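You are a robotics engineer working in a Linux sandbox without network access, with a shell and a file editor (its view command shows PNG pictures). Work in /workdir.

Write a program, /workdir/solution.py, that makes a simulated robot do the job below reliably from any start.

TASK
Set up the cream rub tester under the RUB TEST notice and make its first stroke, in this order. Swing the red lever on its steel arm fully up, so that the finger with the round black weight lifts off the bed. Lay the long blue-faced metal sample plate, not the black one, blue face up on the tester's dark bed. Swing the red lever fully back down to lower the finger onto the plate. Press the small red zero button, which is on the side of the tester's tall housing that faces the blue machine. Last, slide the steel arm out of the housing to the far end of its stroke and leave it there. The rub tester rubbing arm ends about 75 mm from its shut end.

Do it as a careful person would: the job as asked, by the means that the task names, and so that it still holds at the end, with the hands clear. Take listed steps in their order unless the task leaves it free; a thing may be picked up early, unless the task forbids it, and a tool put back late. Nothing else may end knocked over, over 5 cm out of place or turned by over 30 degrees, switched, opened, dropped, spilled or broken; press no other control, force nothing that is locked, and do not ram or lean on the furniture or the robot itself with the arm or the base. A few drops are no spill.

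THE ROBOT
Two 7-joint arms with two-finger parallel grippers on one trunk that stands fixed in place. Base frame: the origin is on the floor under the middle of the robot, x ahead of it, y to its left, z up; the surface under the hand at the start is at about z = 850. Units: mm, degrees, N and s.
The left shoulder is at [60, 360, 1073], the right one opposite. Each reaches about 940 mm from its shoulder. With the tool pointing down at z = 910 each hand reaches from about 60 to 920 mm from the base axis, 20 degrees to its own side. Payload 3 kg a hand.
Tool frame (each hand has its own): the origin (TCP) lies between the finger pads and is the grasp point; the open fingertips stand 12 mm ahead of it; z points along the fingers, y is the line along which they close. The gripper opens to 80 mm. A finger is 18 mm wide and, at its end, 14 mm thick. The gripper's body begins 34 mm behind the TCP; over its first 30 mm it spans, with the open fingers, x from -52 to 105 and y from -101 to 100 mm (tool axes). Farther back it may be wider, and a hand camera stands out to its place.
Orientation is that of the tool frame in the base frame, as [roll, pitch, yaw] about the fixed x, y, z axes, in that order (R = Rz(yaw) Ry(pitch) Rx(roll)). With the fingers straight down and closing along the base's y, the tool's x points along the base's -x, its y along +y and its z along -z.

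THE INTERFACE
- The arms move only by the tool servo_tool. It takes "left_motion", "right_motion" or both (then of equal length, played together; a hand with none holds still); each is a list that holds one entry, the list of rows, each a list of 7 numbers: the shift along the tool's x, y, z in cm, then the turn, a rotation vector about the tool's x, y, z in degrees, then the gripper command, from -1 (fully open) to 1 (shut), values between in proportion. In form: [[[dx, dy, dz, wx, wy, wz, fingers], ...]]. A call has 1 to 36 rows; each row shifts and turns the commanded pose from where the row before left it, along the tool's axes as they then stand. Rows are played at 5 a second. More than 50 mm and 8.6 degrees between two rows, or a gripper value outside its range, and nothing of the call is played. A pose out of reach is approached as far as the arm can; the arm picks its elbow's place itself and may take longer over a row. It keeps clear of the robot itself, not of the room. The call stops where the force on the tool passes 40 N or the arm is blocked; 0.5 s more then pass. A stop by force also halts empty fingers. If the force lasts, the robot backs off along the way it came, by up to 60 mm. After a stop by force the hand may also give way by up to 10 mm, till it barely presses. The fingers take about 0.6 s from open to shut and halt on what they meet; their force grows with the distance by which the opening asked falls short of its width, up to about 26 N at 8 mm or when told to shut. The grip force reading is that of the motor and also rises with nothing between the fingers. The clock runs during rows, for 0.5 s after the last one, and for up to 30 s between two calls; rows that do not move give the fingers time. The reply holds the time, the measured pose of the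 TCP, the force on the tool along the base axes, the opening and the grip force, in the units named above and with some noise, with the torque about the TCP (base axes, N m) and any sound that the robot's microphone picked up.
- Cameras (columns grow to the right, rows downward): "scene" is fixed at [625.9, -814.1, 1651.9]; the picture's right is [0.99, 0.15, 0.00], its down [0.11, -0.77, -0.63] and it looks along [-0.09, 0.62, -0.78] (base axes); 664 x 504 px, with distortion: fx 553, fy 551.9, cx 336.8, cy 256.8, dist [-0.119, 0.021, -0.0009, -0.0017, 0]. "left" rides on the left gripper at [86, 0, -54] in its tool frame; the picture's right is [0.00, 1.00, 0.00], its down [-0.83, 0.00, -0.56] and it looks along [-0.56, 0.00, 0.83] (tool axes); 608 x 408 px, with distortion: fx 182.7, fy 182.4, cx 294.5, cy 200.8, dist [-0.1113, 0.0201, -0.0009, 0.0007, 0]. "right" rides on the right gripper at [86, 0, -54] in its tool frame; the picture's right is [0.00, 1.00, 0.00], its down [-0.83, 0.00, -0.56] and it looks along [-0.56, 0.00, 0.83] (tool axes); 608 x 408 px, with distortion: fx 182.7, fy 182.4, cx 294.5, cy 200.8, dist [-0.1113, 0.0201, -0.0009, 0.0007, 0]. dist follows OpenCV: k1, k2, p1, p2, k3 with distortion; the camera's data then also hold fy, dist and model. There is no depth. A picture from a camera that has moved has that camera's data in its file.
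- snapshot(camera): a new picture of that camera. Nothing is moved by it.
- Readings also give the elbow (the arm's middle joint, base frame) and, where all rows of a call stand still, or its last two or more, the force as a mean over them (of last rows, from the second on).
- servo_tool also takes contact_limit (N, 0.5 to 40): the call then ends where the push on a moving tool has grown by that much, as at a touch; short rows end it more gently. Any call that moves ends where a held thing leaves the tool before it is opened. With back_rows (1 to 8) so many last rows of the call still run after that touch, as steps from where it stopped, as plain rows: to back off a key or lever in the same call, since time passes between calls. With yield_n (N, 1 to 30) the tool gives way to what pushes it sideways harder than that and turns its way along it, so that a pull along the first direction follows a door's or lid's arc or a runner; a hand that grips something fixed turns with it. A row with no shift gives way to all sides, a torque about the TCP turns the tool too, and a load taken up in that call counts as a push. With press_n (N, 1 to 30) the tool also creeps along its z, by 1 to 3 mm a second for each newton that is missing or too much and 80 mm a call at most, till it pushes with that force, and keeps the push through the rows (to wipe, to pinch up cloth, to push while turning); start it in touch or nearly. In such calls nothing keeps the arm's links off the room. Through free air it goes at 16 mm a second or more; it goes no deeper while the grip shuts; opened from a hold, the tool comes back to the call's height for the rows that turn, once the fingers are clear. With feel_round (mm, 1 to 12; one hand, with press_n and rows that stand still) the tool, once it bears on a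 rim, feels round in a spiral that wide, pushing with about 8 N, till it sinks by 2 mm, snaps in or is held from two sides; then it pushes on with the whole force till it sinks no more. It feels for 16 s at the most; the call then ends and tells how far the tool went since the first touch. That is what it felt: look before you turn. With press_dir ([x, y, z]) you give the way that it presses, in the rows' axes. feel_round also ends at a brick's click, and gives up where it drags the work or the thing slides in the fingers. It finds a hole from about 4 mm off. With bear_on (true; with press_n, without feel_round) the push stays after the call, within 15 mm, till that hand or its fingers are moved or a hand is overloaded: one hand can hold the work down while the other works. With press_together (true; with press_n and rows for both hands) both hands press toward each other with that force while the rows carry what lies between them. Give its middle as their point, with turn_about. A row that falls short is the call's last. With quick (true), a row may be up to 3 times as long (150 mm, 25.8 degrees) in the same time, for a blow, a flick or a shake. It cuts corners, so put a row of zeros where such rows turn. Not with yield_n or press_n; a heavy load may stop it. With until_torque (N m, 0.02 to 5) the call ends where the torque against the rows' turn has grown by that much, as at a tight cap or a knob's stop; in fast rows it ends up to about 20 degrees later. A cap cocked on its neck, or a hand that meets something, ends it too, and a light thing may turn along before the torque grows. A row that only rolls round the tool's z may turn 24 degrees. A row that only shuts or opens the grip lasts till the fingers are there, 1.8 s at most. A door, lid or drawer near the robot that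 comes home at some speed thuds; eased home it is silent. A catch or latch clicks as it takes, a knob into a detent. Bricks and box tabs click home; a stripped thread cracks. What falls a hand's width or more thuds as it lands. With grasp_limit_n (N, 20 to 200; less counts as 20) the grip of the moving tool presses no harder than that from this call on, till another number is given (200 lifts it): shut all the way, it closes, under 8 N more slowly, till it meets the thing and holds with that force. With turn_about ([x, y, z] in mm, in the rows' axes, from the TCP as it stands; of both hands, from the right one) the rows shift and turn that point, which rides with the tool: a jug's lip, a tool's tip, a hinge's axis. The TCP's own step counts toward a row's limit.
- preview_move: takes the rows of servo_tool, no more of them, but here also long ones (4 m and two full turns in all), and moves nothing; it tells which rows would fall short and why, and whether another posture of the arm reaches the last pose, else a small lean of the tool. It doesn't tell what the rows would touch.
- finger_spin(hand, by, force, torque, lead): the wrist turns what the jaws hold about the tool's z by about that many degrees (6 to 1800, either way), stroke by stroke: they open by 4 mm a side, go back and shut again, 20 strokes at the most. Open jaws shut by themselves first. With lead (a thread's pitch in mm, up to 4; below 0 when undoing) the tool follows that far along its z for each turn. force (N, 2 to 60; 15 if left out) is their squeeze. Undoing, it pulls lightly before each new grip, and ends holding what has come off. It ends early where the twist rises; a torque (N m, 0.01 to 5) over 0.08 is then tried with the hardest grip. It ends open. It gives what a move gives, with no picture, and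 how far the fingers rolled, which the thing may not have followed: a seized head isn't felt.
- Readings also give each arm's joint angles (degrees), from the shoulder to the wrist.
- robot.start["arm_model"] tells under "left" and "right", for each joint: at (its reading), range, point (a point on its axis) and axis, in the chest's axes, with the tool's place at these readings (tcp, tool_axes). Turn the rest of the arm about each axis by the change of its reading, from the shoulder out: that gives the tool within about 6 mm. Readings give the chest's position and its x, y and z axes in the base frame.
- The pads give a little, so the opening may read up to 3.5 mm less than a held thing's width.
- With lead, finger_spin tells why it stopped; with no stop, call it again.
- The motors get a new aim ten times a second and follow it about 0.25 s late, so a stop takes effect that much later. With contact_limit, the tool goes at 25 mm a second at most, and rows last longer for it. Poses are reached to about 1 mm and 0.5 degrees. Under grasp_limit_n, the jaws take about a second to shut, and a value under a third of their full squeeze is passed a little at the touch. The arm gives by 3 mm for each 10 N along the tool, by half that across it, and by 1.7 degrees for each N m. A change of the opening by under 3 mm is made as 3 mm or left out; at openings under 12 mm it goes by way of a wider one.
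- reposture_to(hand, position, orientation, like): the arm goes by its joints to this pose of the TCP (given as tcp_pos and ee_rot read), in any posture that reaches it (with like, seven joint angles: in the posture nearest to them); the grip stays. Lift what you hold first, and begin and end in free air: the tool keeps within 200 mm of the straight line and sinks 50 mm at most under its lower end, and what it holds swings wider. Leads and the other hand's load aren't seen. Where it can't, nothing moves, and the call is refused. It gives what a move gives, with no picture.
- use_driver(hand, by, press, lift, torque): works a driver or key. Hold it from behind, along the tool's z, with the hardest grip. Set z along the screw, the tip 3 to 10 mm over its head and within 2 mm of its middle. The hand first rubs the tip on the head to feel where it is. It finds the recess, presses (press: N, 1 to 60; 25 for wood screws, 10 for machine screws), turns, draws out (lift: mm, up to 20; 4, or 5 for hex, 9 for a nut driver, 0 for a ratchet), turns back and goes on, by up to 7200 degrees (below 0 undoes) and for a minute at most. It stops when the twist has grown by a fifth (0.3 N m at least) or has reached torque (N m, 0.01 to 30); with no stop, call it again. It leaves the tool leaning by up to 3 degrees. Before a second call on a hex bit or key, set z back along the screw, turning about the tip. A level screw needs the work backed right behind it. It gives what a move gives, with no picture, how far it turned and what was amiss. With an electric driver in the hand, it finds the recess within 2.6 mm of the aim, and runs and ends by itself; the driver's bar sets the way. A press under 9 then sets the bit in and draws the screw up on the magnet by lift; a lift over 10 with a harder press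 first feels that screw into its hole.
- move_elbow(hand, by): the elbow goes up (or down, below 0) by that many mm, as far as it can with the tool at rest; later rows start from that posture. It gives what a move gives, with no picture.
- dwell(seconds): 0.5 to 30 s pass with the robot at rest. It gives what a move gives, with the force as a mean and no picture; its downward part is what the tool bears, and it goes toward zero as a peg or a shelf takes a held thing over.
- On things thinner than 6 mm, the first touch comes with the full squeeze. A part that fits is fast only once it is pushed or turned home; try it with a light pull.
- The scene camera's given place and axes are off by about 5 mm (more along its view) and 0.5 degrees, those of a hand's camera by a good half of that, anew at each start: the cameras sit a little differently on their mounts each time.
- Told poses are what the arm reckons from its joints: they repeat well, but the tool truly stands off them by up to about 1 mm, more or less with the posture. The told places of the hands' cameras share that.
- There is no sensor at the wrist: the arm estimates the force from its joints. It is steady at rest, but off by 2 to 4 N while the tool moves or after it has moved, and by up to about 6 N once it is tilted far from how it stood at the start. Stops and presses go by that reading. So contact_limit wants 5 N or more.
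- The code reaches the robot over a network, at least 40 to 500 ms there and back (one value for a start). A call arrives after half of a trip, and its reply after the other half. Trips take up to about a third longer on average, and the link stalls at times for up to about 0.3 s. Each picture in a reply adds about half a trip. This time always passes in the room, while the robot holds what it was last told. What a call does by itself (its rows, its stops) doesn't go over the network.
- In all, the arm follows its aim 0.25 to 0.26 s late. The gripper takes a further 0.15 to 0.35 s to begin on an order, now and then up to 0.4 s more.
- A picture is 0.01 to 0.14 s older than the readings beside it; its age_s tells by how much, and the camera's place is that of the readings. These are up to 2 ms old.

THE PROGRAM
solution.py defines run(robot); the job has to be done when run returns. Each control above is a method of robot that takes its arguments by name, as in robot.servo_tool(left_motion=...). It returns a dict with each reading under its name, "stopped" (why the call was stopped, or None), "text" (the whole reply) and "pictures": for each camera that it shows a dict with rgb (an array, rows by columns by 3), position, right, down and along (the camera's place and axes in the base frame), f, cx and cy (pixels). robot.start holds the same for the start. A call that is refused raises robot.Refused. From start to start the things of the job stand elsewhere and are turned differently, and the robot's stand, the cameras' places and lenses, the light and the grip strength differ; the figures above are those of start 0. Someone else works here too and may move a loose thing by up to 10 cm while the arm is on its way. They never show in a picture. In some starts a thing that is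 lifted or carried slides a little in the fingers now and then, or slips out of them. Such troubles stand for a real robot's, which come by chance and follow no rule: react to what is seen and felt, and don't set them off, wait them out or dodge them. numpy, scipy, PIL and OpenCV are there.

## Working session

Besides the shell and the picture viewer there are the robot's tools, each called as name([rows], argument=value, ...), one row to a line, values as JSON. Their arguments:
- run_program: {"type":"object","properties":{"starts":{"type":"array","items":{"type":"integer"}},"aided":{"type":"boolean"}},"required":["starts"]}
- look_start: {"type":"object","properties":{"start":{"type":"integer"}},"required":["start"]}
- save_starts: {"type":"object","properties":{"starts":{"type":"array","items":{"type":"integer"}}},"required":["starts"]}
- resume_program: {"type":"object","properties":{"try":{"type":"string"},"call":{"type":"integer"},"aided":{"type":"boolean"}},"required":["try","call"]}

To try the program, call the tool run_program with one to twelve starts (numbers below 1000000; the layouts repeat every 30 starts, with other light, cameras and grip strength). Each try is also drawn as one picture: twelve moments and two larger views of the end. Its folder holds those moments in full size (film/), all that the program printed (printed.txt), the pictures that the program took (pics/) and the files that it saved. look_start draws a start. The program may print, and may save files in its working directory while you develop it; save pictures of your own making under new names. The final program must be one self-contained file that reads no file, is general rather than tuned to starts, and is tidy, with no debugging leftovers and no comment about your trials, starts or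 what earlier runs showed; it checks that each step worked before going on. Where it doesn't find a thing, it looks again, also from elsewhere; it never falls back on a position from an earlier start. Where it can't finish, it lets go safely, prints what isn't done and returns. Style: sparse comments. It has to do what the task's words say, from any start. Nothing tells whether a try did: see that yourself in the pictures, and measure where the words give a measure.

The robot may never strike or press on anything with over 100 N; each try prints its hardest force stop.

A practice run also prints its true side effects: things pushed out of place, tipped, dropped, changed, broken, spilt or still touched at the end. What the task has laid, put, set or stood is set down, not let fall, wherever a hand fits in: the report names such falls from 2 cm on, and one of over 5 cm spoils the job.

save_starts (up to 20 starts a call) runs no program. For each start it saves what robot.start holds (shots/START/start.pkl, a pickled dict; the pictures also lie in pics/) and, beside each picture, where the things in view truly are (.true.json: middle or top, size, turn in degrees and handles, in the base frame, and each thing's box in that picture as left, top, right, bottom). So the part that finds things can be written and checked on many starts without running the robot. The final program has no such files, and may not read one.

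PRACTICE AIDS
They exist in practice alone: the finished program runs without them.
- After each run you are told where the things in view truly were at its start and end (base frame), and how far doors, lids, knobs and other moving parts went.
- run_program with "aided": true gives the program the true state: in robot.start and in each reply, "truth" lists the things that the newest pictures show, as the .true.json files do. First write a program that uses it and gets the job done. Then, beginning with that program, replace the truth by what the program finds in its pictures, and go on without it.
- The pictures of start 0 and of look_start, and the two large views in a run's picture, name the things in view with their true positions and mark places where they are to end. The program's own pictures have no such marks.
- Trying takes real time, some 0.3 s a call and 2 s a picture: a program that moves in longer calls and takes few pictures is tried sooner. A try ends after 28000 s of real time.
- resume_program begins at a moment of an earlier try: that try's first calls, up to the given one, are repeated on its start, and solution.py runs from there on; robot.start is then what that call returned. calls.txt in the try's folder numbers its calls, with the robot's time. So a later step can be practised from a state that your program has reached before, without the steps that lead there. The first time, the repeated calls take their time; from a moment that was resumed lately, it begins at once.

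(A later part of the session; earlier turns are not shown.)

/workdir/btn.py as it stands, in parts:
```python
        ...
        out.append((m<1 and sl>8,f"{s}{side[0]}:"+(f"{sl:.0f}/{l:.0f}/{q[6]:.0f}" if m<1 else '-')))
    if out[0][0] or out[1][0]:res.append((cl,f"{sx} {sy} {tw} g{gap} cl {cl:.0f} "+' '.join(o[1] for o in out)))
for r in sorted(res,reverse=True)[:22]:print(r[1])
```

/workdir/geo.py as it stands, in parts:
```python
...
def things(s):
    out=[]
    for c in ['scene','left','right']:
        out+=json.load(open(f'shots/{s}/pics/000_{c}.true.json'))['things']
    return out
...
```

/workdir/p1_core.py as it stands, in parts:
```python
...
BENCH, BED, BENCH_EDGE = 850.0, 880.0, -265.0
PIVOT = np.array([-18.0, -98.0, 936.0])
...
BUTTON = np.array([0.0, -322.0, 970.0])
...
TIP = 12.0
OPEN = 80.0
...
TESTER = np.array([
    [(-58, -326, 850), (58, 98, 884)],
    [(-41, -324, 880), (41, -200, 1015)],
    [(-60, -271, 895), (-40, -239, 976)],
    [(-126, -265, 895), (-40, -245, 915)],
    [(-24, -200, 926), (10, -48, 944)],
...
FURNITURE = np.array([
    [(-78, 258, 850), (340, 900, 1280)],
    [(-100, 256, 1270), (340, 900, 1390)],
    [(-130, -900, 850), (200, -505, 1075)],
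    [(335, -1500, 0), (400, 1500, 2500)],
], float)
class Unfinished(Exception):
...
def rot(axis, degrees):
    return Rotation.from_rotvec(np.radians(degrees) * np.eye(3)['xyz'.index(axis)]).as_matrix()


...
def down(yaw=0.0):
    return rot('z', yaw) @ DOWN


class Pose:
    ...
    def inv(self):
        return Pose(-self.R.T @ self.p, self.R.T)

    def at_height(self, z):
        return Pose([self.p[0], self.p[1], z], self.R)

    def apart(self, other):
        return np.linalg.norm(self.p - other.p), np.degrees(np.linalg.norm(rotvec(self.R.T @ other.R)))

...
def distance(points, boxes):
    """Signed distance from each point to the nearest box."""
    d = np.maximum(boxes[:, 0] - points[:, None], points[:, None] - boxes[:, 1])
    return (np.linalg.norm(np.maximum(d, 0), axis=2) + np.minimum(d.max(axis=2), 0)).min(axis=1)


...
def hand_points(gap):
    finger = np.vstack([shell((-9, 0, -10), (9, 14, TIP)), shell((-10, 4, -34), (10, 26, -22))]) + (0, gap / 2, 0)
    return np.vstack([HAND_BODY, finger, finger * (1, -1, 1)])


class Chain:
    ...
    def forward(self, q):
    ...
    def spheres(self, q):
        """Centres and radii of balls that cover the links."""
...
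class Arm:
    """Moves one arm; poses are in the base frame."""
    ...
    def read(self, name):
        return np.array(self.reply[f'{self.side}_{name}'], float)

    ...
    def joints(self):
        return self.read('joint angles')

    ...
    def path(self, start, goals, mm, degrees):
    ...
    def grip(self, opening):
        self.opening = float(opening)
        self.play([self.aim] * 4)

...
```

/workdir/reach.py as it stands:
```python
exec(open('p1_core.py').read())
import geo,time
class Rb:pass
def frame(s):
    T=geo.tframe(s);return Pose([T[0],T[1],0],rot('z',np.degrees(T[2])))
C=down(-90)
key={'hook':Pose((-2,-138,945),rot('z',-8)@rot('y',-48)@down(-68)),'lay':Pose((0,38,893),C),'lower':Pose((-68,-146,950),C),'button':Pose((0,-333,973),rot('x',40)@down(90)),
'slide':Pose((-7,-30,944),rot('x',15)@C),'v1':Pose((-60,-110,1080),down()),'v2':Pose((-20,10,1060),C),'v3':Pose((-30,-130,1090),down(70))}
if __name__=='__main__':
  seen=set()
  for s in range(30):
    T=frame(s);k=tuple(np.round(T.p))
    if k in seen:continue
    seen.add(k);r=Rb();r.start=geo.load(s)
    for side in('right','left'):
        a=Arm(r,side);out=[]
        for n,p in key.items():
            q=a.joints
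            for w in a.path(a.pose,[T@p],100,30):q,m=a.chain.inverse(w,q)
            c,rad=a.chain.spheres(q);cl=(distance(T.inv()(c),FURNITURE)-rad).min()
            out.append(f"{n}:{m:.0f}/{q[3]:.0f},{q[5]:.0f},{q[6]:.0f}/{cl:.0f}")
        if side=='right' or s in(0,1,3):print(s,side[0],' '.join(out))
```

```bash
cd /workdir; sed -i 's/itertools.product(.*):$/itertools.product((20,30,40,45,50,55),(28,32,36,40,45),(-55,-62,-70,-78,-86),(0,80)):/; s/if out\[0\]\[0\] or out\[1\]\[0\]:res.append((cl,/if out[0][0] or out[1][0] or cl>16:res.append(((out[1][0],cl),/' btn.py; sed -i 's/for r in sorted(res,reverse=True)\[:22\]:print(r\[1\])/res.sort(reverse=True)\nfor r in [r for r in res if r[0][0]][:8]+[r for r in res if not r[0][0]][:8]:print(r[1])/' btn.py; python3 btn.py
```

```text
45 40 -78 g80 cl 12 3l:- 3r:13/57/41 1r:175/57/4 0r:305/57/-10 2r:207/57/1 5r:167/57/0 20r:292/57/0
45 45 -78 g80 cl 12 3l:- 3r:10/50/42 1r:175/50/6 0r:305/50/-7 2r:204/50/3 5r:162/50/3 20r:289/50/3
40 32 -78 g80 cl 11 3l:- 3r:8/56/46 1r:173/56/10 0r:301/56/-5 2r:202/56/1 5r:166/57/0 20r:291/56/3
45 36 -78 g80 cl 11 3l:- 3r:14/63/41 1r:175/62/2 0r:304/63/-12 2r:208/62/-2 5r:171/63/-2 20r:295/62/-2
45 40 -86 g80 cl 10 3l:- 3r:15/62/48 1r:177/62/12 0r:307/62/-2 2r:210/62/9 5r:171/62/8 20r:294/62/6
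40 36 -86 g80 cl 10 3l:- 3r:8/53/54 1r:174/53/19 0r:303/53/5 2r:203/53/11 5r:165/54/10 20r:280/53/4
40 28 -70 g80 cl 9 3l:- 3r:11/61/37 1r:175/61/0 0r:302/60/-16 2r:204/61/-9 5r:169/60/-10 20r:293/60/-8
45 32 -78 g80 cl 9 3l:1/69/-10 3r:16/69/40 1r:174/69/1 0r:303/69/-15 2r:210/69/-4 5r:175/69/-5 20r:299/69/-3
30 45 -62 g0 cl 23 3l:- 3r:- 1r:122/1/13 0r:252/1/1 2r:137/1/3 5r:94/1/2 20r:210/1/-7
20 40 -70 g0 cl 22 3l:- 3r:- 1r:102/19/30 0r:234/19/19 2r:115/19/16 5r:75/19/14 20r:191/19/6
20 40 -70 g80 cl 22 3l:- 3r:- 1r:136/2/24 0r:268/2/13 2r:145/2/10 5r:100/2/9 20r:219/2/1
30 45 -70 g80 cl 22 3l:- 3r:- 1r:152/-2/15 0r:281/-2/3 2r:165/-2/5 5r:118/-2/5 20r:238/-2/-4
20 40 -78 g0 cl 22 3l:- 3r:- 1r:95/21/39 0r:227/21/28 2r:109/21/25 5r:69/21/24 20r:185/21/15
20 40 -78 g80 cl 21 3l:- 3r:- 1r:136/10/33 0r:268/10/22 2r:147/10/19 5r:102/10/18 20r:221/10/11
20 45 -70 g0 cl 20 3l:- 3r:- 1r:95/2/29 0r:226/2/18 2r:106/2/16 5r:64/2/16 20r:180/2/6
30 45 -70 g0 cl 20 3l:- 3r:- 1r:116/4/22 0r:246/4/10 2r:131/4/12 5r:89/4/11 20r:205/4/2
```

```bash
cd /workdir
cat > p3a.py <<'E'


def ahead(lean, yaw=0.0):
    return rot('z', yaw) @ rot('y', -lean)


ACROSS = down(-90)
HOOK, HOOK_GAP, HOOK_RADIUS = ahead(48, -7) @ down(-68), 70.0, 51.0
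PRESS = rot('x', 38) @ ahead(45) @ down(-78)
SLIDE = Pose((-7, -112, 944), rot('x', 15) @ ACROSS)
GRIP_OFFSET = 38.0
LAY = Pose((0, GRIP_OFFSET, BED + TIP + 1), ACROSS)
SURVEY = [Pose((-50, -110, 1075), down()), Pose((-40, -140, 1090), down(55)), Pose((-30, 10, 1060), ACROSS)]


def lever_axes(angle):
    """Directions along the lever and square to it."""
    c, s = np.cos(np.radians(angle)), np.sin(np.radians(angle))
    return np.array([0, -c, s]), np.array([0, s, c])


def hook_pose(angle, deeper=0.0):
    """The lower finger's pad lies under the lever, its tip just short of the steel arm."""
    pad = np.array([(x, -HOOK_GAP / 2, z) for x in (-9, 9) for z in np.linspace(-8, TIP, 41)]) @ HOOK.T
    x = -12.5 - pad[:, 0].max()
    pad = pad[pad[:, 0] + x > -23]
    along, normal = lever_axes(angle)
    p = PIVOT + (HOOK_RADIUS - (pad @ along).mean()) * along - (5 + (pad @ normal).max()) * normal
    return Pose((x + deeper, p[1], p[2]), HOOK)


def push_pose(angle, deeper=0.0):
    """The far finger's tip stands on the lever, just short of the steel arm."""
    along, normal = lever_axes(angle)
    p = PIVOT + 55 * along + 5 * normal + (0, -9 + 18 * (angle > 0), TIP)
    p[1] = (PIVOT + 55 * along + 5 * normal)[1] + 9
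    return Pose((-14.5 - 14 - OPEN / 2 + deeper, p[1], p[2]), ACROSS)


def button_pose():
    """A corner of the far finger touches the middle of the button."""
    tip = np.array([(x, OPEN / 2 + y, TIP) for x in (-9, 9) for y in (0, 14)]) @ PRESS.T
    return Pose(BUTTON - tip[np.argmax(tip[:, 1])], PRESS)


class Base:
    def __init__(self, robot):
        self.robot = robot
        self.arms = [Arm(robot, 'right'), Arm(robot, 'left')]
        self.frame = None
        self.working = None

    def local(self, arm):
        return self.frame.inv() @ arm.pose

    def force(self, arm):
        return self.frame.R.T @ arm.read('force')

    def move(self, arm, *goals, **options):
        return arm.move(*(self.frame @ goal for goal in goals), **options)

    def room(self, arm, pose, q, tester=True):
        """Least distance of the hand and the links from the fixed things."""
        inverse = self.frame.inv()
        centres, radii = arm.chain.spheres(q)
        links = distance(inverse(centres), np.vstack([FURNITURE, TESTER])) - radii
        hand = distance((inverse @ pose)(hand_points(OPEN)), np.vstack([FURNITURE, TESTER]) if tester else FURNITURE)
        return min(links.min(), hand.min())

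    def posture(self, arm, goal):
        """Joints with which the arm reaches a pose of the tester's frame, or None."""
        q = arm.joints
        for pose in arm.path(arm.pose, [self.frame @ goal], 150, 40):
            q, miss = arm.chain.inverse(pose, q)
        points = arm.chain.forward(q)[1]
        return q if miss < 1 and np.linalg.norm(points[5] - points[0]) < 713 else None

    def route_room(self, arm, route):
        q, least = arm.joints, np.inf
        for pose in arm.path(arm.pose, [self.frame @ goal for goal in route], 30, 12):
            q, miss = arm.chain.inverse(pose, q)
            least = min(least, self.room(arm, pose, q) - max(0.0, miss - 3))
        return least

    def travel(self, arm, goal, opening=None):
        """Takes the empty hand to a pose by a route that keeps clear of the fixed things."""
        start = self.local(arm)
        height = max(start.p[2], goal.p[2], 1090)
        routes = [[goal], [start.at_height(height), goal.at_height(height), goal]]
        for back in (-170, -260):
            away = [pose.at_height(height) + (min(0, back - pose.p[0]), 0, 0) for pose in (start, goal)]
            routes += [[away[0], goal], [away[0], away[1], goal],
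                       [start.at_height(height), *away, goal.at_height(height), goal]]
        best, chosen = -np.inf, None
        for route in routes:
            room = self.route_room(arm, route)
            if room > best + 3:
                best, chosen = room, route
            if best > 25:
                break
        log('travel', arm.side, np.round(goal.p), 'route', len(chosen), 'room', round(best))
        if opening is not None:
            arm.opening = opening
        self.move(arm, *chosen, mm=35)
        self.settle(arm, goal)

    def settle(self, arm, goal, within=1.0):
        """Corrects what a free move left over."""
        for _ in range(3):
            shift, turn = self.local(arm).apart(goal)
            if shift < within and turn < 1:
                return True
            log('settle', round(shift, 1), round(turn, 1), arm.joints.round(), arm.reply['stopped'])
            arm.aim = arm.pose
            self.move(arm, goal, mm=20)
        return self.local(arm).apart(goal)[0] < 3

    def park(self, arm):
        shoulder = arm.chain.points[0]
        for angle, radius in ((30 if arm.sign > 0 else 5, 310), (-20, 340), (-45, 420)):
            p = shoulder + rot('z', arm.sign * angle) @ (radius, 0, 130)
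            goal = self.frame.inv() @ Pose(p, down())
            q = self.posture(arm, goal)
            if q is not None and self.room(arm, self.frame @ goal, q) > 50:
                return self.travel(arm, goal)

    def take_over(self, arm):
        """Parks the other arm before this one works."""
        if arm is not self.working:
            self.park(next(other for other in self.arms if other is not arm))
            self.working = arm
        return arm

    def arm_for(self, *goals):
        for arm in self.arms:
            if all(self.posture(arm, goal) is not None for goal in goals):
                return self.take_over(arm)
        raise Unfinished('neither arm reaches the tester')
E
cat > e4.py <<'E'

import pickle
def log(*a):print(*a)
np.set_printoptions(suppress=True,precision=1)
class E(Base):
    def truth(s,n,arm):
        return [t.get('now') for t in arm.reply['truth'] if n in t['name']]
    def snap(s,arm,name):
        r=s.robot.snapshot(camera=arm.side);arm.reply=r
        pickle.dump({'pic':r['pictures'][arm.side],'tool':(arm.pose.p,arm.pose.R),'frame':(s.frame.p,s.frame.R),'gap':arm.gap,'truth':r['truth']},open(name+'.pkl','wb'))
    def show(s,arm,tag,n):
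        print(tag,s.local(arm).p,'lag',s.frame.R.T@(arm.aim.p-arm.pose.p),'F',s.force(arm),arm.gap,arm.joints.round(),s.truth(n,arm),s.truth('finger',arm),(arm.reply['stopped'] or '')[:60],arm.reply.get('heard'))
def run(robot):
    j=E(robot)
    b=[t for t in robot.start['truth'] if t['name']=='rub tester bed'][0]
    j.frame=Pose([*b['top'][:2],0],rot('z',b['yaw']+90))
    arm=j.arm_for(LAY,hook_pose(0),SLIDE)
    for i,v in enumerate(SURVEY):
        j.travel(arm,v);j.snap(arm,f'v{i}')
    low=hook_pose(0)+(0,0,-6)
    j.travel(arm,low+(-55,0,45),HOOK_GAP);j.snap(arm,'v3')
    j.move(arm,low+(-25,0,0));j.settle(arm,low+(-25,0,0));j.snap(arm,'v4')
    j.move(arm,low,mm=6,contact_limit=8);j.show(arm,'in','lever')
    f0=0
    for a in(12,24,36,46,50,54,57,60,63,66,69):
        j.move(arm,*[hook_pose(x) for x in np.linspace(f0,a,4)[1:]],mm=4);j.show(arm,f'up{a}','lever');f0=a
        if arm.reply['stopped'] or np.linalg.norm(j.force(arm))>32:break
    out=hook_pose(42);j.move(arm,out,out+(-45,0,0),mm=8);j.show(arm,'out','lever');j.snap(arm,'up0')
    j.travel(arm,SURVEY[0],OPEN);j.snap(arm,'up1')
    top=push_pose(50)+(0,6,10)
    j.travel(arm,top.at_height(1050));j.snap(arm,'up2');j.move(arm,top,mm=15);j.settle(arm,top);f0=50
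    for a in(38,26,14,4,0,-4,-7,-10,-13,-16,-19):
        j.move(arm,*[push_pose(x) for x in np.linspace(f0,a,4)[1:]],mm=4);j.show(arm,f'dn{a}','lever');f0=a
        if arm.reply['stopped'] or np.linalg.norm(j.force(arm))>32:break
    j.move(arm,push_pose(0).at_height(1050));j.snap(arm,'dn0');j.show(arm,'off','lever')
    B=button_pose();arm=j.arm_for(B)
    j.travel(arm,B+(-30,-45,60),OPEN);j.move(arm,B+(0,-15,0));j.settle(arm,B+(0,-15,0));j.snap(arm,'btn')
    for y in(-2,2,4,6,8,10,12):
        j.move(arm,B+(0,y,0),mm=4);j.show(arm,f'b{y}','zero')
        if np.linalg.norm(j.force(arm))>16:break
    j.move(arm,B+(0,-15,0),B+(-30,-45,60))
E
cat p1_core.py p3a.py e4.py > solution.py
```

```text
(no output)
```

run_program(starts=[3,20,1], aided=true)

```text
start 3: the program crashed; ended at 7 s after 3 calls; force stops 0; side effects: none; picture: runs/007_start3/film.png
truly, at the start (base frame, mm): rub tester lift lever middle [683.0, 275.0, 936.0], turned to -0.0 degrees (shut 0.0, open 50.0); rub sample plate middle [448.0, 331.0, 853.0], turned -130.0 degrees; rub tester bed top [605.0, 378.0, 880.0], turned -45.0 degrees; rub tester zero button middle [829.0, 154.0, 970.0], slid to -0.0 (shut 0.0, open 4.0); rub tester rubbing arm middle [728.0, 255.0, 935.0], slid to 0.0 (shut 0.0, open 85.0); rub sample plate middle [660.0, 12.0, 853.0], turned -45.0 degrees; rub tester crank middle [732.0, 145.0, 923.0], turned to 0.0 degrees (shut 0.0, open 360.0); rub tester weighted finger middle [647.0, 336.0, 966.0], slid to -0.0 (shut 0.0, open 20.0)
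truly, at the end (base frame, mm): rub tester lift lever middle [683.0, 275.0, 936.0], turned to -0.0 degrees (shut 0.0, open 50.0); rub sample plate middle [448.0, 331.0, 853.0], turned -130.0 degrees; rub tester bed top [605.0, 378.0, 880.0], turned -45.0 degrees; rub tester zero button middle [829.0, 154.0, 970.0], slid to -0.0 (shut 0.0, open 4.0); rub tester rubbing arm middle [728.0, 255.0, 935.0], slid to 0.0 (shut 0.0, open 85.0); rub tester weighted finger middle [647.0, 336.0, 966.0], slid to -0.0 (shut 0.0, open 20.0); rub tester crank middle [732.0, 145.0, 923.0], turned to 0.0 degrees (shut 0.0, open 360.0); rub sample plate middle [660.0, 12.0, 853.0], turned -45.0 degrees; sealed test bag middle [427.0, -436.0, 867.0], turned 135.0 degrees; seal tester lid middle [539.0, -681.0, 990.0], turned to -0.0 degrees (shut 0.0, open 85.0)
truly, parts that move: rub tester lift lever turns from 0 (shut) to 50 (open) degrees: -0 at the start, -0 to -0 on the way, -0 at the end; rub tester zero button slides from 0 (shut) to 4 (open) mm: -0 at the start, -0 to -0 on the way, -0 at the end; rub tester rubbing arm slides from 0 (shut) to 85 (open) mm: 0 at the start, 0 to 0 on the way, 0 at the end; rub tester crank turns from 0 (shut) to 360 (open) degrees: 0 at the start, 0 to 0 on the way, 0 at the end; rub tester weighted finger slides from 0 (shut) to 20 (open) mm: -0 at the start, -0 to -0 on the way, -0 at the end; seal tester lid turns from 0 (shut) to 85 (open) degrees: -0 at the start, -0 to -0 on the way, -0 at the end
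travel right [-708. -374. 1203.] route 1 room 282
travel left [ -50. -110. 1075.] route 2 room 29
Traceback (most recent call last):
  File "solution.py", line 389, in run
    j.travel(arm,v);j.snap(arm,f'v{i}')
                    ~~~~~~^^^^^^^^^^^^^
  File "solution.py", line 380, in snap
    pickle.dump({'pic':r['pictures'][arm.side],'tool':(arm.pose.p,arm.pose.R),'frame':(s.frame.p,s.frame.R),'gap':arm.gap,'truth':r['truth']},open(name+'.pkl','wb'))
                                                       ^^^^^^^^
  File "solution.py", line 176, in pose
    return Pose(self.read('tcp_pos'), Rotation.from_euler('xyz', self.read('ee_rot'), degrees=True).as_matrix())
                ~~~~~~~~~^^^^^^^^^^^
  File "solution.py", line 172, in read
    return np.array(self.reply[f'{self.side}_{name}'], float)
                    ~~~~~~~~~~^^^^^^^^^^^^^^^^^^^^^^^
KeyError: 'left_tcp_pos'

start 20: the program crashed; ended at 11 s after 6 calls; force stops 0; side effects: none; picture: runs/007_start20/film.png
truly, at the start (base frame, mm): rub tester lift lever middle [417.0, -753.0, 936.0], turned to -0.0 degrees (shut 0.0, open 50.0); rub sample plate middle [497.0, -380.0, 853.0], turned -162.0 degrees; rub tester bed top [520.0, -675.0, 880.0], turned -135.0 degrees; rub tester zero button middle [295.0, -900.0, 970.0], slid to -0.0 (shut 0.0, open 4.0); rub tester rubbing arm middle [396.0, -799.0, 935.0], slid to 0.0 (shut 0.0, open 85.0); rub tester weighted finger middle [478.0, -718.0, 966.0], slid to -0.0 (shut 0.0, open 20.0); rub tester crank middle [287.0, -803.0, 923.0], turned to 0.0 degrees (shut 0.0, open 360.0); shade booth read button middle [811.0, -231.0, 1335.0], slid to -0.0 (shut 0.0, open 4.0); shade card middle [732.0, -180.0, 852.0], turned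 -135.0 degrees
truly, at the end (base frame, mm): rub tester lift lever middle [417.0, -753.0, 936.0], turned to -0.0 degrees (shut 0.0, open 50.0); rub sample plate middle [497.0, -380.0, 853.0], turned -162.0 degrees; rub tester bed top [520.0, -675.0, 880.0], turned -135.0 degrees; rub tester zero button middle [295.0, -900.0, 970.0], slid to -0.0 (shut 0.0, open 4.0); rub tester rubbing arm middle [396.0, -799.0, 935.0], slid to 0.0 (shut 0.0, open 85.0); rub tester weighted finger middle [478.0, -718.0, 966.0], slid to -0.0 (shut 0.0, open 20.0); rub tester crank middle [287.0, -803.0, 923.0], turned to 0.0 degrees (shut 0.0, open 360.0); rub sample plate middle [139.0, -745.0, 853.0], turned -135.0 degrees
truly, parts that move: rub tester lift lever turns from 0 (shut) to 50 (open) degrees: -0 at the start, -0 to -0 on the way, -0 at the end; rub tester zero button slides from 0 (shut) to 4 (open) mm: -0 at the start, -0 to -0 on the way, -0 at the end; rub tester rubbing arm slides from 0 (shut) to 85 (open) mm: 0 at the start, 0 to 0 on the way, 0 at the end; rub tester weighted finger slides from 0 (shut) to 20 (open) mm: -0 at the start, -0 to -0 on the way, -0 at the end; rub tester crank turns from 0 (shut) to 360 (open) degrees: 0 at the start, 0 to 0 on the way, 0 at the end; shade booth read button slides from 0 (shut) to 4 (open) mm: -0 at the start, -0 to -0 on the way, -0 at the end
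travel left [-977.  706. 1203.] route 1 room 329
travel right [ -50. -110. 1075.] route 1 room 59
settle 1.1 0.3 [-30.  -9. -15. 128.  -2.  61.   1.] None
settle 1.0 0.1 [-30.  -9. -15. 128.  -2.  61.   1.] None
settle 1.1 0.5 [-30.  -9. -15. 128.  -3.  60.   1.] None
Traceback (most recent call last):
  File "solution.py", line 389, in run
    j.travel(arm,v);j.snap(arm,f'v{i}')
                    ~~~~~~^^^^^^^^^^^^^
  File "solution.py", line 380, in snap
    pickle.dump({'pic':r['pictures'][arm.side],'tool':(arm.pose.p,arm.pose.R),'frame':(s.frame.p,s.frame.R),'gap':arm.gap,'truth':r['truth']},open(name+'.pkl','wb'))
                                                       ^^^^^^^^
  File "solution.py", line 176, in pose
    return Pose(self.read('tcp_pos'), Rotation.from_euler('xyz', self.read('ee_rot'), degrees=True).as_matrix())
                ~~~~~~~~~^^^^^^^^^^^
  File "solution.py", line 172, in read
    return np.array(self.reply[f'{self.side}_{name}'], float)
                    ~~~~~~~~~~^^^^^^^^^^^^^^^^^^^^^^^
KeyError: 'right_tcp_pos'

start 1: the program crashed; ended at 9 s after 4 calls; force stops 0; side effects: none; picture: runs/007_start1/film.png
truly, at the start (base frame, mm): rub tester lift lever middle [777.0, -238.0, 936.0], turned to -0.0 degrees (shut 0.0, open 50.0); rub sample plate middle [665.0, 34.0, 853.0], turned 88.0 degrees; rub tester bed top [795.0, -110.0, 880.0], turned -90.0 degrees; rub tester zero button middle [795.0, -428.0, 970.0], slid to -0.0 (shut 0.0, open 4.0); rub tester rubbing arm middle [795.0, -285.0, 935.0], slid to 0.0 (shut 0.0, open 85.0); rub sample plate middle [575.0, -450.0, 853.0], turned -90.0 degrees; rub tester crank middle [720.0, -365.0, 923.0], turned to 0.0 degrees (shut 0.0, open 360.0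); rub tester weighted finger middle [795.0, -170.0, 966.0], slid to -0.0 (shut 0.0, open 20.0)
truly, at the end (base frame, mm): rub tester lift lever middle [777.0, -238.0, 936.0], turned to -0.0 degrees (shut 0.0, open 50.0); rub sample plate middle [665.0, 34.0, 853.0], turned 88.0 degrees; rub tester bed top [795.0, -110.0, 880.0], turned -90.0 degrees; rub tester zero button middle [795.0, -428.0, 970.0], slid to -0.0 (shut 0.0, open 4.0); rub tester rubbing arm middle [795.0, -285.0, 935.0], slid to 0.0 (shut 0.0, open 85.0); rub tester weighted finger middle [795.0, -170.0, 966.0], slid to -0.0 (shut 0.0, open 20.0); rub tester crank middle [720.0, -365.0, 923.0], turned to 0.0 degrees (shut 0.0, open 360.0); rub sample plate middle [575.0, -450.0, 853.0], turned -90.0 degrees; shade card middle [595.0, 530.0, 852.0], turned -90.0 degrees
truly, parts that move: rub tester lift lever turns from 0 (shut) to 50 (open) degrees: -0 at the start, -0 to -0 on the way, -0 at the end; rub tester zero button slides from 0 (shut) to 4 (open) mm: -0 at the start, -0 to -0 on the way, -0 at the end; rub tester rubbing arm slides from 0 (shut) to 85 (open) mm: 0 at the start, 0 to 0 on the way, 0 at the end; rub tester crank turns from 0 (shut) to 360 (open) degrees: 0 at the start, 0 to 0 on the way, 0 at the end; rub tester weighted finger slides from 0 (shut) to 20 (open) mm: -0 at the start, -0 to -0 on the way, -0 at the end
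travel left [-466.  625. 1203.] route 1 room 163
settle 1.6 0.1 [ 14. -54. -28. 138. -22.  92.  -4.] None
travel right [ -50. -110. 1075.] route 1 room 59
Traceback (most recent call last):
  File "solution.py", line 389, in run
    j.travel(arm,v);j.snap(arm,f'v{i}')
                    ~~~~~~^^^^^^^^^^^^^
  File "solution.py", line 380, in snap
    pickle.dump({'pic':r['pictures'][arm.side],'tool':(arm.pose.p,arm.pose.R),'frame':(s.frame.p,s.frame.R),'gap':arm.gap,'truth':r['truth']},open(name+'.pkl','wb'))
                                                       ^^^^^^^^
  File "solution.py", line 176, in pose
    return Pose(self.read('tcp_pos'), Rotation.from_euler('xyz', self.read('ee_rot'), degrees=True).as_matrix())
                ~~~~~~~~~^^^^^^^^^^^
  File "solution.py", line 172, in read
    return np.array(self.reply[f'{self.side}_{name}'], float)
                    ~~~~~~~~~~^^^^^^^^^^^^^^^^^^^^^^^
KeyError: 'right_tcp_pos'
```

```bash
cd /workdir; sed -i 's/;arm.reply=r$//' e4.py; sed -i 's/def settle(self, arm, goal, within=1.0)/def settle(self, arm, goal, within=1.5)/' p3a.py; sed -i "s/^def log(\*a):print(\*a)/LOG=open('log.txt','w')\ndef log(*a):print(*a,file=LOG,flush=True)/; s/        print(tag,/        log(tag,/" e4.py; cat p1_core.py p3a.py e4.py > solution.py
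```

```text
(no output)
```

run_program(starts=[20], aided=true)

```text
start 20: the program ran to its end; ended at 97 s after 54 calls; force stops 0; side effects: none; picture: runs/008_start20/film.png
truly, at the start (base frame, mm): rub tester lift lever middle [417.0, -753.0, 936.0], turned to -0.0 degrees (shut 0.0, open 50.0); rub sample plate middle [497.0, -380.0, 853.0], turned -162.0 degrees; rub tester bed top [520.0, -675.0, 880.0], turned -135.0 degrees; rub tester zero button middle [295.0, -900.0, 970.0], slid to -0.0 (shut 0.0, open 4.0); rub tester rubbing arm middle [396.0, -799.0, 935.0], slid to 0.0 (shut 0.0, open 85.0); rub tester weighted finger middle [478.0, -718.0, 966.0], slid to -0.0 (shut 0.0, open 20.0); rub tester crank middle [287.0, -803.0, 923.0], turned to 0.0 degrees (shut 0.0, open 360.0); shade booth read button middle [811.0, -231.0, 1335.0], slid to -0.0 (shut 0.0, open 4.0); shade card middle [732.0, -180.0, 852.0], turned -135.0 degrees
truly, at the end (base frame, mm): rub tester lift lever middle [426.0, -744.0, 936.0], turned to -0.0 degrees (shut 0.0, open 50.0); rub sample plate middle [497.0, -380.0, 853.0], turned -162.0 degrees; rub tester bed top [520.0, -675.0, 880.0], turned -135.0 degrees; rub tester zero button middle [295.0, -900.0, 970.0], slid to -0.0 (shut 0.0, open 4.0); rub tester rubbing arm middle [406.0, -790.0, 935.0], slid to 13.1 (shut 0.0, open 85.0); rub tester crank middle [287.0, -803.0, 923.0], turned to 0.0 degrees (shut 0.0, open 360.0); rub sample plate middle [139.0, -745.0, 853.0], turned -135.0 degrees; hinge cycler power switch middle [52.0, -1014.0, 905.0], turned to 0.0 degrees (shut 0.0, open 90.0); hinge cycler flex button middle [-9.0, -1080.0, 912.0], slid to -0.0 (shut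 0.0, open 4.0); knee hinge with black pads middle [-42.0, -997.0, 856.0], turned -135.0 degrees; hinge cycler guard middle [53.0, -1170.0, 1036.0], turned to -0.0 degrees (shut 0.0, open 85.0); rub tester weighted finger middle [487.0, -708.0, 966.0], slid to -0.0 (shut 0.0, open 20.0); knee hinge with blue pads middle [-81.0, -958.0, 856.0], turned -135.0 degrees; hinge cycler swing arm middle [40.0, -1226.0, 955.0], turned to -0.0 degrees (shut 0.0, open 60.0); arm of the black-padded knee hinge middle [-116.0, -1071.0, 856.0], turned to 0.0 degrees (shut -120.0, open 120.0); arm of the blue-padded knee hinge middle [-155.0, -1032.0, 856.0], turned to 0.0 degrees (shut -120.0, open 120.0)
truly, parts that move: rub tester lift lever turns from 0 (shut) to 50 (open) degrees: -0 at the start, -0 to 39.8 on the way, -0 at the end; rub tester zero button slides from 0 (shut) to 4 (open) mm: -0 at the start, -0 to 4 on the way, -0 at the end; rub tester rubbing arm slides from 0 (shut) to 85 (open) mm: 0 at the start, 0 to 20.8 on the way, 13.1 at the end; rub tester weighted finger slides from 0 (shut) to 20 (open) mm: -0 at the start, -0 to 15.9 on the way, -0 at the end; rub tester crank turns from 0 (shut) to 360 (open) degrees: 0 at the start, 0 to 0 on the way, 0 at the end; shade booth read button slides from 0 (shut) to 4 (open) mm: -0 at the start, -0 to -0 on the way, -0 at the end; hinge cycler power switch turns from 0 (shut) to 90 (open) degrees: 0 at the start, 0 to 0 on the way, 0 at the end; hinge cycler flex button slides from 0 (shut) to 4 (open) mm: -0 at the start, -0 to -0 on the way, -0 at the end
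```

```bash
cd /workdir; cat $(ls -d runs/*start20 | tail -1)/log.txt | tr -s ' ' | cut -c1-190
```

```text
travel left [-977. 706. 1203.] route 1 room 329
travel right [ -50. -110. 1075.] route 1 room 59
travel right [ -40. -140. 1090.] route 1 room 59
travel right [ -30. 10. 1060.] route 1 room 54
settle 1.5 0.2 [-26. -2. -7. 123. -0. 60. 102.] None
travel right [ -54. -137. 990.] route 3 room 17
in [ 1.1 -136.9 944.3] lag [-0.6 -0. 1. ] F [ 3.5 -0.6 0.2] 69.9 [-24. 14. -25. 151. -2. -31. 77.] [-0.0] [-0.0] None
up12 [ -0.4 -137.2 957. ] lag [ 0.9 -0.8 6.7] F [ -0.7 1.4 -16.8] 72.6 [-23. 11. -26. 152. -1. -30. 76.] [4.3] [1.7] None
up24 [ -0.9 -136. 969.2] lag [ 1.5 -0.3 6.8] F [ -1.6 -1.1 -16.4] 72.6 [-21. 9. -26. 152. 2. -28. 73.] [15.9] [6.4] None
up36 [ -1.3 -133.3 977.1] lag [ 1.9 -0.3 7.6] F [ 0.1 0.1 -19.1] 73.3 [-19. 7. -27. 152. 5. -26. 70.] [22.8] [9.1] None
up46 [ -2.2 -130.3 981.8] lag [ 2.8 0.1 10. ] F [ -5.7 -0.2 -20. ] 74.1 [-18. 6. -27. 152. 8. -25. 68.] [27.1] [10.8] None
up50 [ -2.4 -128.6 984.3] lag [ 3. 0.1 10.2] F [ -2.5 -1. -24.1] 74.1 [-17. 6. -28. 152. 10. -25. 67.] [30.4] [12.1] None
up54 [ -2.4 -126. 988. ] lag [ 3. -0.6 9.1] F [ -2.8 -0.3 -21.4] 74.1 [-16. 5. -28. 152. 12. -24. 65.] [35.5] [14.2] None
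up57 [ -2.3 -124.6 989.6] lag [ 2.8 -0.4 9.5] F [ -2.8 -0.3 -23.7] 74.1 [-16. 5. -28. 152. 13. -24. 64.] [37.4] [14.8] None
up60 [ -2.8 -124.3 993. ] lag [3.4 1. 7.9] F [ -7.1 -0.9 -17.5] 73.7 [-15. 4. -28. 152. 15. -23. 62.] [38.0] [15.2] None
up63 [ -3. -122.2 994.3] lag [3.5 0.6 8.4] F [ -8.6 -2.1 -18.4] 73.7 [-14. 4. -28. 152. 16. -23. 61.] [38.1] [15.2] None
up66 [ -3.1 -120.2 995.7] lag [3.7 0.5 8.7] F [ -7.6 -0.6 -20.3] 74.1 [-13. 4. -28. 152. 18. -22. 60.] [38.3] [15.3] None
up69 [ -3.1 -118.5 998.1] lag [3.7 0.8 8. ] F [ -7.9 0.3 -18.9] 74.1 [-13. 3. -28. 152. 20. -22. 58.] [39.7] [15.9] None
out [ -43.8 -131.4 988.7] lag [-0.6 -0.3 0.3] F [ 4.4 1. -1.2] 69.9 [-16. -1. -28. 160. 14. -28. 61.] [39.8] [15.9] None
travel right [ -50. -110. 1075.] route 3 room 36
travel right [ -68. -115. 1050.] route 1 room 36
dn38 [ -68.4 -129.5 992.1] lag [-0.1 0.3 -6.3] F [-5.4 1.6 18.2] 78.3 [-106. -11. 57. 138. 12. 47. 78.] [39.1] [15.7] None
dn26 [ -68.6 -136.2 982.5] lag [ 0.1 -0.1 -5.9] F [-4.7 0.4 17.7] 78.7 [-106. -9. 57. 139. 11. 45. 78.] [28.6] [11.5] None
dn14 [ -68.4 -141. 970.5] lag [-0.1 -0.2 -4.3] F [-5.9 0.2 14.9] 78.7 [-107. -7. 58. 139. 8. 43. 80.] [16.5] [6.6] None
dn4 [ -68.3 -143.5 960.8] lag [-0.2 0. -4. ] F [-3.6 1.1 13.6] 78.7 [-108. -5. 58. 140. 6. 42. 81.] [7.8] [3.1] None
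dn0 [ -68.7 -144.9 956.9] lag [ 0.2 0.9 -3.9] F [-4.4 0.3 13.5] 78.7 [-108. -4. 58. 140. 5. 41. 82.] [4.1] [1.6] None
dn-4 [ -68.4 -144.7 953.9] lag [-0.1 0.5 -4.7] F [-6.9 2.4 17. ] 78.3 [-108. -3. 58. 140. 4. 40. 82.] [1.4] [-0.0] None
dn-7 [ -68.4 -144.6 952.2] lag [-0.1 0.4 -5.9] F [-4.5 0.9 19.2] 78.3 [-108. -3. 58. 140. 4. 40. 82.] [-0.0] [-0.0] None
dn-10 [ -68.2 -145. 951.2] lag [-0.3 0.9 -7.8] F [-9.7 0.2 26.9] 77.5 [-108. -3. 58. 141. 4. 39. 82.] [-0.0] [-0.0] None
dn-13 [ -68.1 -144.9 950.3] lag [-0.4 1.2 -9.8] F [-14.1 -1.9 31.4] 77.1 [-108. -3. 58. 141. 4. 38. 82.] [-0.0] [-0.0] None
off [ -68. -144.2 1048.9] lag [-0.5 0.2 1.1] F [ 0.8 -1.1 1.5] 80.2 [-105. -17. 53. 133. 16. 58. 73.] [-0.0] [-0.0] None
travel right [ -65. -369. 1005.] route 1 room 10
settle 1.7 0.3 [-105. 13. 26. 131. 81. 46. -7.] None
b-2 [ -35. -326.9 945.4] lag [ 0.2 0.4 -0. ] F [ 4.1 0.1 -0.8] 80.2 [-104. 12. 27. 133. 82. 45. -7.] [-0.0] [-0.0] None
b2 [ -34.5 -323. 945.5] lag [-0.3 0.5 -0.1] F [ 2.2 -0.9 1.2] 79.8 [-104. 12. 27. 133. 83. 44. -7.] [1.5] [-0.0] None
b4 [ -34.3 -321. 945.6] lag [-0.5 0.5 -0.2] F [ 4.5 -0.8 2.1] 80.2 [-104. 11. 27. 133. 83. 44. -7.] [3.3] [-0.0] click
b6 [ -34.5 -320.2 945.3] lag [-0.3 1.7 0.1] F [ 4.4 -1.8 1.4] 80.2 [-104. 11. 27. 133. 83. 44. -7.] [4.0] [-0.0] None
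b8 [ -34.6 -319.8 945.3] lag [-0.3 3.3 0.1] F [ 4.9 -5.2 0.7] 80.2 [-104. 11. 27. 133. 84. 44. -7.] [4.0] [-0.0] None
b10 [ -34.6 -319.5 945.3] lag [-0.3 5. 0.1] F [ 3.7 -8.6 0.8] 80.2 [-104. 11. 27. 134. 84. 44. -7.] [4.0] [-0.0] None
b12 [ -34.5 -319.2 945.2] lag [-0.3 6.7 0.2] F [ 6.6 -13.1 0.1] 80.2 [-104. 11. 27. 134. 85. 44. -7.] [4.0] [-0.0] None
```

```bash
cd /workdir
python3 - <<'E'
s=open('/workdir/p3a.py').read()
i=s.index('def hook_pose');j=s.index('def button_pose')
s=s[:i]+'''def on_lever(angle, radius, across=0.0):
    along, normal = lever_axes(angle)
    return PIVOT + radius * along + across * normal


def hook_pose(angle):
    """The lower finger's pad lies under the lever, its tip just short of the steel arm."""
    pad = np.array([(x, -HOOK_GAP / 2, z) for x in (-9, 9) for z in np.linspace(-8, TIP, 41)]) @ HOOK.T
    x = -12.5 - pad[:, 0].max()
    pad = pad[pad[:, 0] + x > -23]
    p = on_lever(angle, 58, -5) - pad[np.argmax(pad[:, 2])]
    return Pose((x, p[1], p[2]), HOOK)


def pinch_pose(angle):
    """The fingertips hold the lever's end by its sides."""
    return Pose(on_lever(angle, 57) + (0, 0, 5), ACROSS)


def push_pose(angle):
    """The far finger's tip stands on the lever, just short of the steel arm."""
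    p = on_lever(angle, 55, 5)
    return Pose((-28.5 - OPEN / 2, p[1] + 9, p[2] + TIP), ACROSS)


'''+s[j:]
s=s.replace("HOOK, HOOK_GAP, HOOK_RADIUS = ahead(48, -7) @ down(-68), 70.0, 51.0","HOOK, HOOK_GAP = ahead(48, -7) @ down(-68), 70.0")
open('/workdir/p3a.py','w').write(s)
e=open('/workdir/e4.py').read()
e=e.replace("s.truth('finger',arm)","s.truth('rubbing',arm)")
i=e.index('def run');
e=e[:i]+'''    def swing(s,arm,pose_at,a,end,step):
        angles=np.arange(-20,80.);heights=[pose_at(x).p[2] for x in angles];sg=np.sign(end-a);lag=4*sg
        for k in range(14):
            nxt=a+sg*min(step,abs(end-a)+2)
            ok=s.move(arm,pose_at(nxt)+(0,0,lag),mm=2.5)
            z=s.local(arm).p[2];lag=arm.aim.p[2]-z;new=np.interp(z,heights,angles)
            s.show(arm,f'{pose_at.__name__[:4]} {nxt:.1f}>{new:.1f}','lever')
            stalled=k>1 and sg*(new-a)<0.3*sg*(nxt-a);a=new
            if not ok or stalled or sg*(a-end)>=0 or np.linalg.norm(s.force(arm))>35:break
        return a
def run(robot):
    j=E(robot)
    b=[t for t in robot.start['truth'] if t['name']=='rub tester bed'][0]
    j.frame=Pose([*b['top'][:2],0],rot('z',b['yaw']+90))
    arm=j.arm_for(LAY,hook_pose(0),SLIDE)
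    for i,v in enumerate(SURVEY):
        j.travel(arm,v);j.snap(arm,f'v{i}')
    low=hook_pose(0)+(0,0,-6)
    j.travel(arm,low+(-55,0,45),HOOK_GAP);j.snap(arm,'v3')
    j.move(arm,low+(-25,0,0));j.settle(arm,low+(-25,0,0))
    j.move(arm,low,mm=6,contact_limit=8);j.show(arm,'in','lever')
    a=j.swing(arm,hook_pose,0,30,8)
    out=j.local(arm)+(0,-2,-6);j.move(arm,out,out+(-45,0,0),mm=8);j.show(arm,'out','lever')
    j.travel(arm,SURVEY[0],OPEN);j.snap(arm,'mid');a=j.truth('lever',arm)[0];sl=np.array([0,j.truth('rubbing',arm)[0],0])
    top=pinch_pose(a)+sl
    j.travel(arm,top.at_height(1040),34);j.snap(arm,'mid2');j.move(arm,top+(0,0,25));j.settle(arm,top+(0,0,25))
    j.move(arm,top,mm=5,contact_limit=6);arm.grip(0);j.show(arm,'pinch','lever')
    j.swing(arm,pinch_pose,a,54,5);arm.aim=arm.pose;j.move(arm,j.local(arm));arm.grip(34);j.show(arm,'open','lever')
    j.move(arm,j.local(arm).at_height(1050));j.snap(arm,'up2')
    j.travel(arm,SURVEY[0],OPEN);j.snap(arm,'up1');a=j.truth('lever',arm)[0]
    top=push_pose(a)+(0,4,8)
    j.travel(arm,top.at_height(1050));j.move(arm,top,mm=15);j.settle(arm,top)
    j.swing(arm,push_pose,a,-5,10)
    j.move(arm,push_pose(0).at_height(1050));j.snap(arm,'dn0');j.show(arm,'off','lever')
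'''
open('/workdir/e4.py','w').write(e)
E
cat p1_core.py p3a.py e4.py > solution.py
```

```text
(no output)
```

run_program(starts=[3], aided=true)

```text
start 3: the program ran to its end; ended at 71 s after 46 calls; force stops 0; side effects: none; picture: runs/009_start3/film.png
truly, at the start (base frame, mm): rub tester lift lever middle [683.0, 275.0, 936.0], turned to -0.0 degrees (shut 0.0, open 50.0); rub sample plate middle [448.0, 331.0, 853.0], turned -130.0 degrees; rub tester bed top [605.0, 378.0, 880.0], turned -45.0 degrees; rub tester zero button middle [829.0, 154.0, 970.0], slid to -0.0 (shut 0.0, open 4.0); rub tester rubbing arm middle [728.0, 255.0, 935.0], slid to 0.0 (shut 0.0, open 85.0); rub sample plate middle [660.0, 12.0, 853.0], turned -45.0 degrees; rub tester crank middle [732.0, 145.0, 923.0], turned to 0.0 degrees (shut 0.0, open 360.0); rub tester weighted finger middle [647.0, 336.0, 966.0], slid to -0.0 (shut 0.0, open 20.0)
truly, at the end (base frame, mm): rub tester lift lever middle [681.0, 277.0, 936.0], turned to -0.0 degrees (shut 0.0, open 50.0); rub sample plate middle [448.0, 331.0, 853.0], turned -130.0 degrees; rub tester bed top [605.0, 378.0, 880.0], turned -45.0 degrees; rub tester zero button middle [829.0, 154.0, 970.0], slid to -0.0 (shut 0.0, open 4.0); rub tester rubbing arm middle [726.0, 257.0, 935.0], slid to 3.2 (shut 0.0, open 85.0); rub tester weighted finger middle [645.0, 338.0, 966.0], slid to -0.0 (shut 0.0, open 20.0); rub tester crank middle [732.0, 145.0, 923.0], turned to 0.0 degrees (shut 0.0, open 360.0); rub sample plate middle [660.0, 12.0, 853.0], turned -45.0 degrees; sealed test bag middle [427.0, -436.0, 867.0], turned 135.0 degrees; seal tester lid middle [539.0, -681.0, 990.0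], turned to -0.0 degrees (shut 0.0, open 85.0); hinge cycler power switch middle [943.0, -89.0, 905.0], turned to 0.0 degrees (shut 0.0, open 90.0)
truly, parts that move: rub tester lift lever turns from 0 (shut) to 50 (open) degrees: -0 at the start, -0 to 50 on the way, -0 at the end; rub tester zero button slides from 0 (shut) to 4 (open) mm: -0 at the start, -0 to -0 on the way, -0 at the end; rub tester rubbing arm slides from 0 (shut) to 85 (open) mm: 0 at the start, 0 to 5.1 on the way, 3.2 at the end; rub tester crank turns from 0 (shut) to 360 (open) degrees: 0 at the start, 0 to 0 on the way, 0 at the end; rub tester weighted finger slides from 0 (shut) to 20 (open) mm: -0 at the start, -0 to 20 on the way, -0 at the end; seal tester lid turns from 0 (shut) to 85 (open) degrees: -0 at the start, -0 to -0 on the way, -0 at the end; hinge cycler power switch turns from 0 (shut) to 90 (open) degrees: 0 at the start, 0 to 0 on the way, 0 at the end
```

```bash
cd /workdir; cat $(ls -d runs/*start3 | tail -1)/log.txt | tr -s ' ' | sed 's/ None$//' | cut -c1-190
```

```text
travel right [-708. -374. 1203.] route 1 room 282
travel left [ -50. -110. 1075.] route 2 room 29
travel left [ -40. -140. 1090.] route 1 room 60
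travel left [ -30. 10. 1060.] route 1 room 54
travel left [ -54. -137. 990.] route 3 room 17
in [ -0.3 -137.2 946. ] lag [ 0.9 -0.1 -0.7] F [-0.6 -1.1 -1.7] 69.9 [ -5. 20. 18. 118. -85. 39. 50.] [-0.0] [0.0]
hook 8.0>10.4 [ -0.6 -137.2 961.8] lag [ 1.1 -0.2 1.6] F [-4.1 -0.7 -8.1] 71.4 [ -5. 19. 18. 118. -83. 40. 47.] [9.7] [0.0]
hook 18.4>17.9 [ -1. -135.8 969.3] lag [ 1.6 -0.1 2.1] F [-4.5 -1.6 -9.3] 71.4 [ -6. 18. 18. 119. -82. 40. 46.] [16.9] [0.6]
hook 25.9>25.6 [ -1.5 -133.7 976.8] lag [2.1 0.1 2.4] F [-5.7 -2.6 -9.9] 71.8 [ -6. 16. 18. 119. -81. 39. 45.] [23.2] [1.6]
hook 32.0>32.0 [ -2.1 -131. 982.8] lag [ 2.7 -0.1 2.3] F [ -6.6 -1.1 -12.2] 72.2 [ -6. 16. 18. 120. -80. 39. 44.] [29.8] [4.1]
out [ -48. -132.7 977.1] lag [ 0.9 -0.2 -0.3] F [ 0.4 -1.3 -1.4] 69.9 [ -3. 13. 20. 124. -80. 42. 48.] [29.8] [3.2]
travel left [ -50. -110. 1075.] route 3 room 32
travel left [ -18. -144. 1040.] route 1 room 36
pinch [ -17.5 -143.9 969.3] lag [-0.5 -0.4 -0.1] F [ 2.5 -2.1 -0.3] 12.5 [-14. 24. 25. 104. -12. 55. -28.] [29.7] [3.7]
pinc 34.7>31.1 [ -17.3 -143.1 970.4] lag [-0.7 -1.7 7. ] F [ 2.1 -1.6 -14. ] 12.5 [-14. 24. 25. 104. -12. 55. -29.] [30.5] [3.8]
pinc 36.1>35.9 [ -17.5 -142.7 974.4] lag [-0.5 -1.4 7.2] F [ 2. -1.3 -15.3] 12.5 [-14. 23. 25. 104. -12. 56. -29.] [34.8] [1.9]
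pinc 40.9>41.5 [ -17.4 -139.2 978.8] lag [-0.6 -1.9 6.7] F [ 2.7 -1.8 -16.6] 12.5 [-14. 22. 25. 104. -11. 56. -29.] [39.7] [2.1]
pinc 46.5>50.8 [ -17.5 -135.6 985.2] lag [-0.5 -1.7 3.9] F [ 0.1 -1.1 -17.4] 12.5 [-15. 22. 26. 105. -11. 56. -30.] [47.2] [0.2]
pinc 55.8>55.0 [ -17.6 -128.9 987.7] lag [-0.4 -1.1 4.3] F [ 4.6 -2.5 -21.3] 12.5 [-15. 20. 26. 106. -10. 56. -30.] [50.0] [5.0]
open [ -18. -127.8 988.1] lag [ 0.4 -1.1 -0.4] F [ 0.9 -1.5 -0.3] 34.6 [-15. 20. 25. 106. -10. 56. -30.] [50.0] [5.1]
travel left [ -50. -110. 1075.] route 1 room 43
settle 4.9 0.5 [ -8. 8. 18. 108. -3. 64. 56.]
travel left [ -68. -117. 1050.] route 1 room 37
push 40.0>43.4 [ -68.8 -129. 989.4] lag [ 0.3 1.1 -6.2] F [-2.3 0.1 10.2] 79.4 [-13. 15. 26. 114. -9. 53. -27.] [41.0] [-0.0]
push 33.4>33.9 [ -68.9 -134.1 982.8] lag [ 0.4 2. -6.6] F [-0. -3.1 11.7] 79.8 [-12. 16. 26. 113. -9. 52. -27.] [32.2] [0.7]
push 23.9>22.4 [ -68.7 -138.7 973.6] lag [ 0.2 1.5 -5.4] F [-0.8 -1.8 8.6] 79.8 [-12. 18. 25. 112. -10. 51. -26.] [21.5] [2.0]
push 12.4>12.1 [ -68.7 -143.5 964.4] lag [ 0.2 1.9 -5.1] F [-0. -1.3 8.3] 79.8 [-11. 19. 25. 112. -11. 51. -26.] [11.8] [0.9]
push 2.1>2.0 [ -68.9 -145.7 954.9] lag [ 0.4 1.9 -5. ] F [-1.8 -2.1 8.5] 79.8 [-10. 20. 25. 112. -11. 50. -25.] [2.0] [1.0]
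push -7.0>-1.2 [ -68.6 -146.8 951.8] lag [ 0.1 2.6 -10.5] F [-4.5 0.3 18.9] 79.4 [-10. 20. 24. 112. -12. 49. -24.] [-0.0] [-0.0]
push -7.0>-2.5 [ -68.9 -146.9 950.6] lag [ 0.4 2.7 -14.8] F [-4.5 1.8 25.8] 79.4 [-10. 20. 24. 113. -13. 48. -23.] [-0.0] [-0.0]
off [ -68.7 -144.4 1050.2] lag [ 0.2 0.4 -0.2] F [ 0.3 -2.7 -0.6] 80.2 [-12. 14. 26. 106. -6. 62. -28.] [-0.0] [3.2]
```

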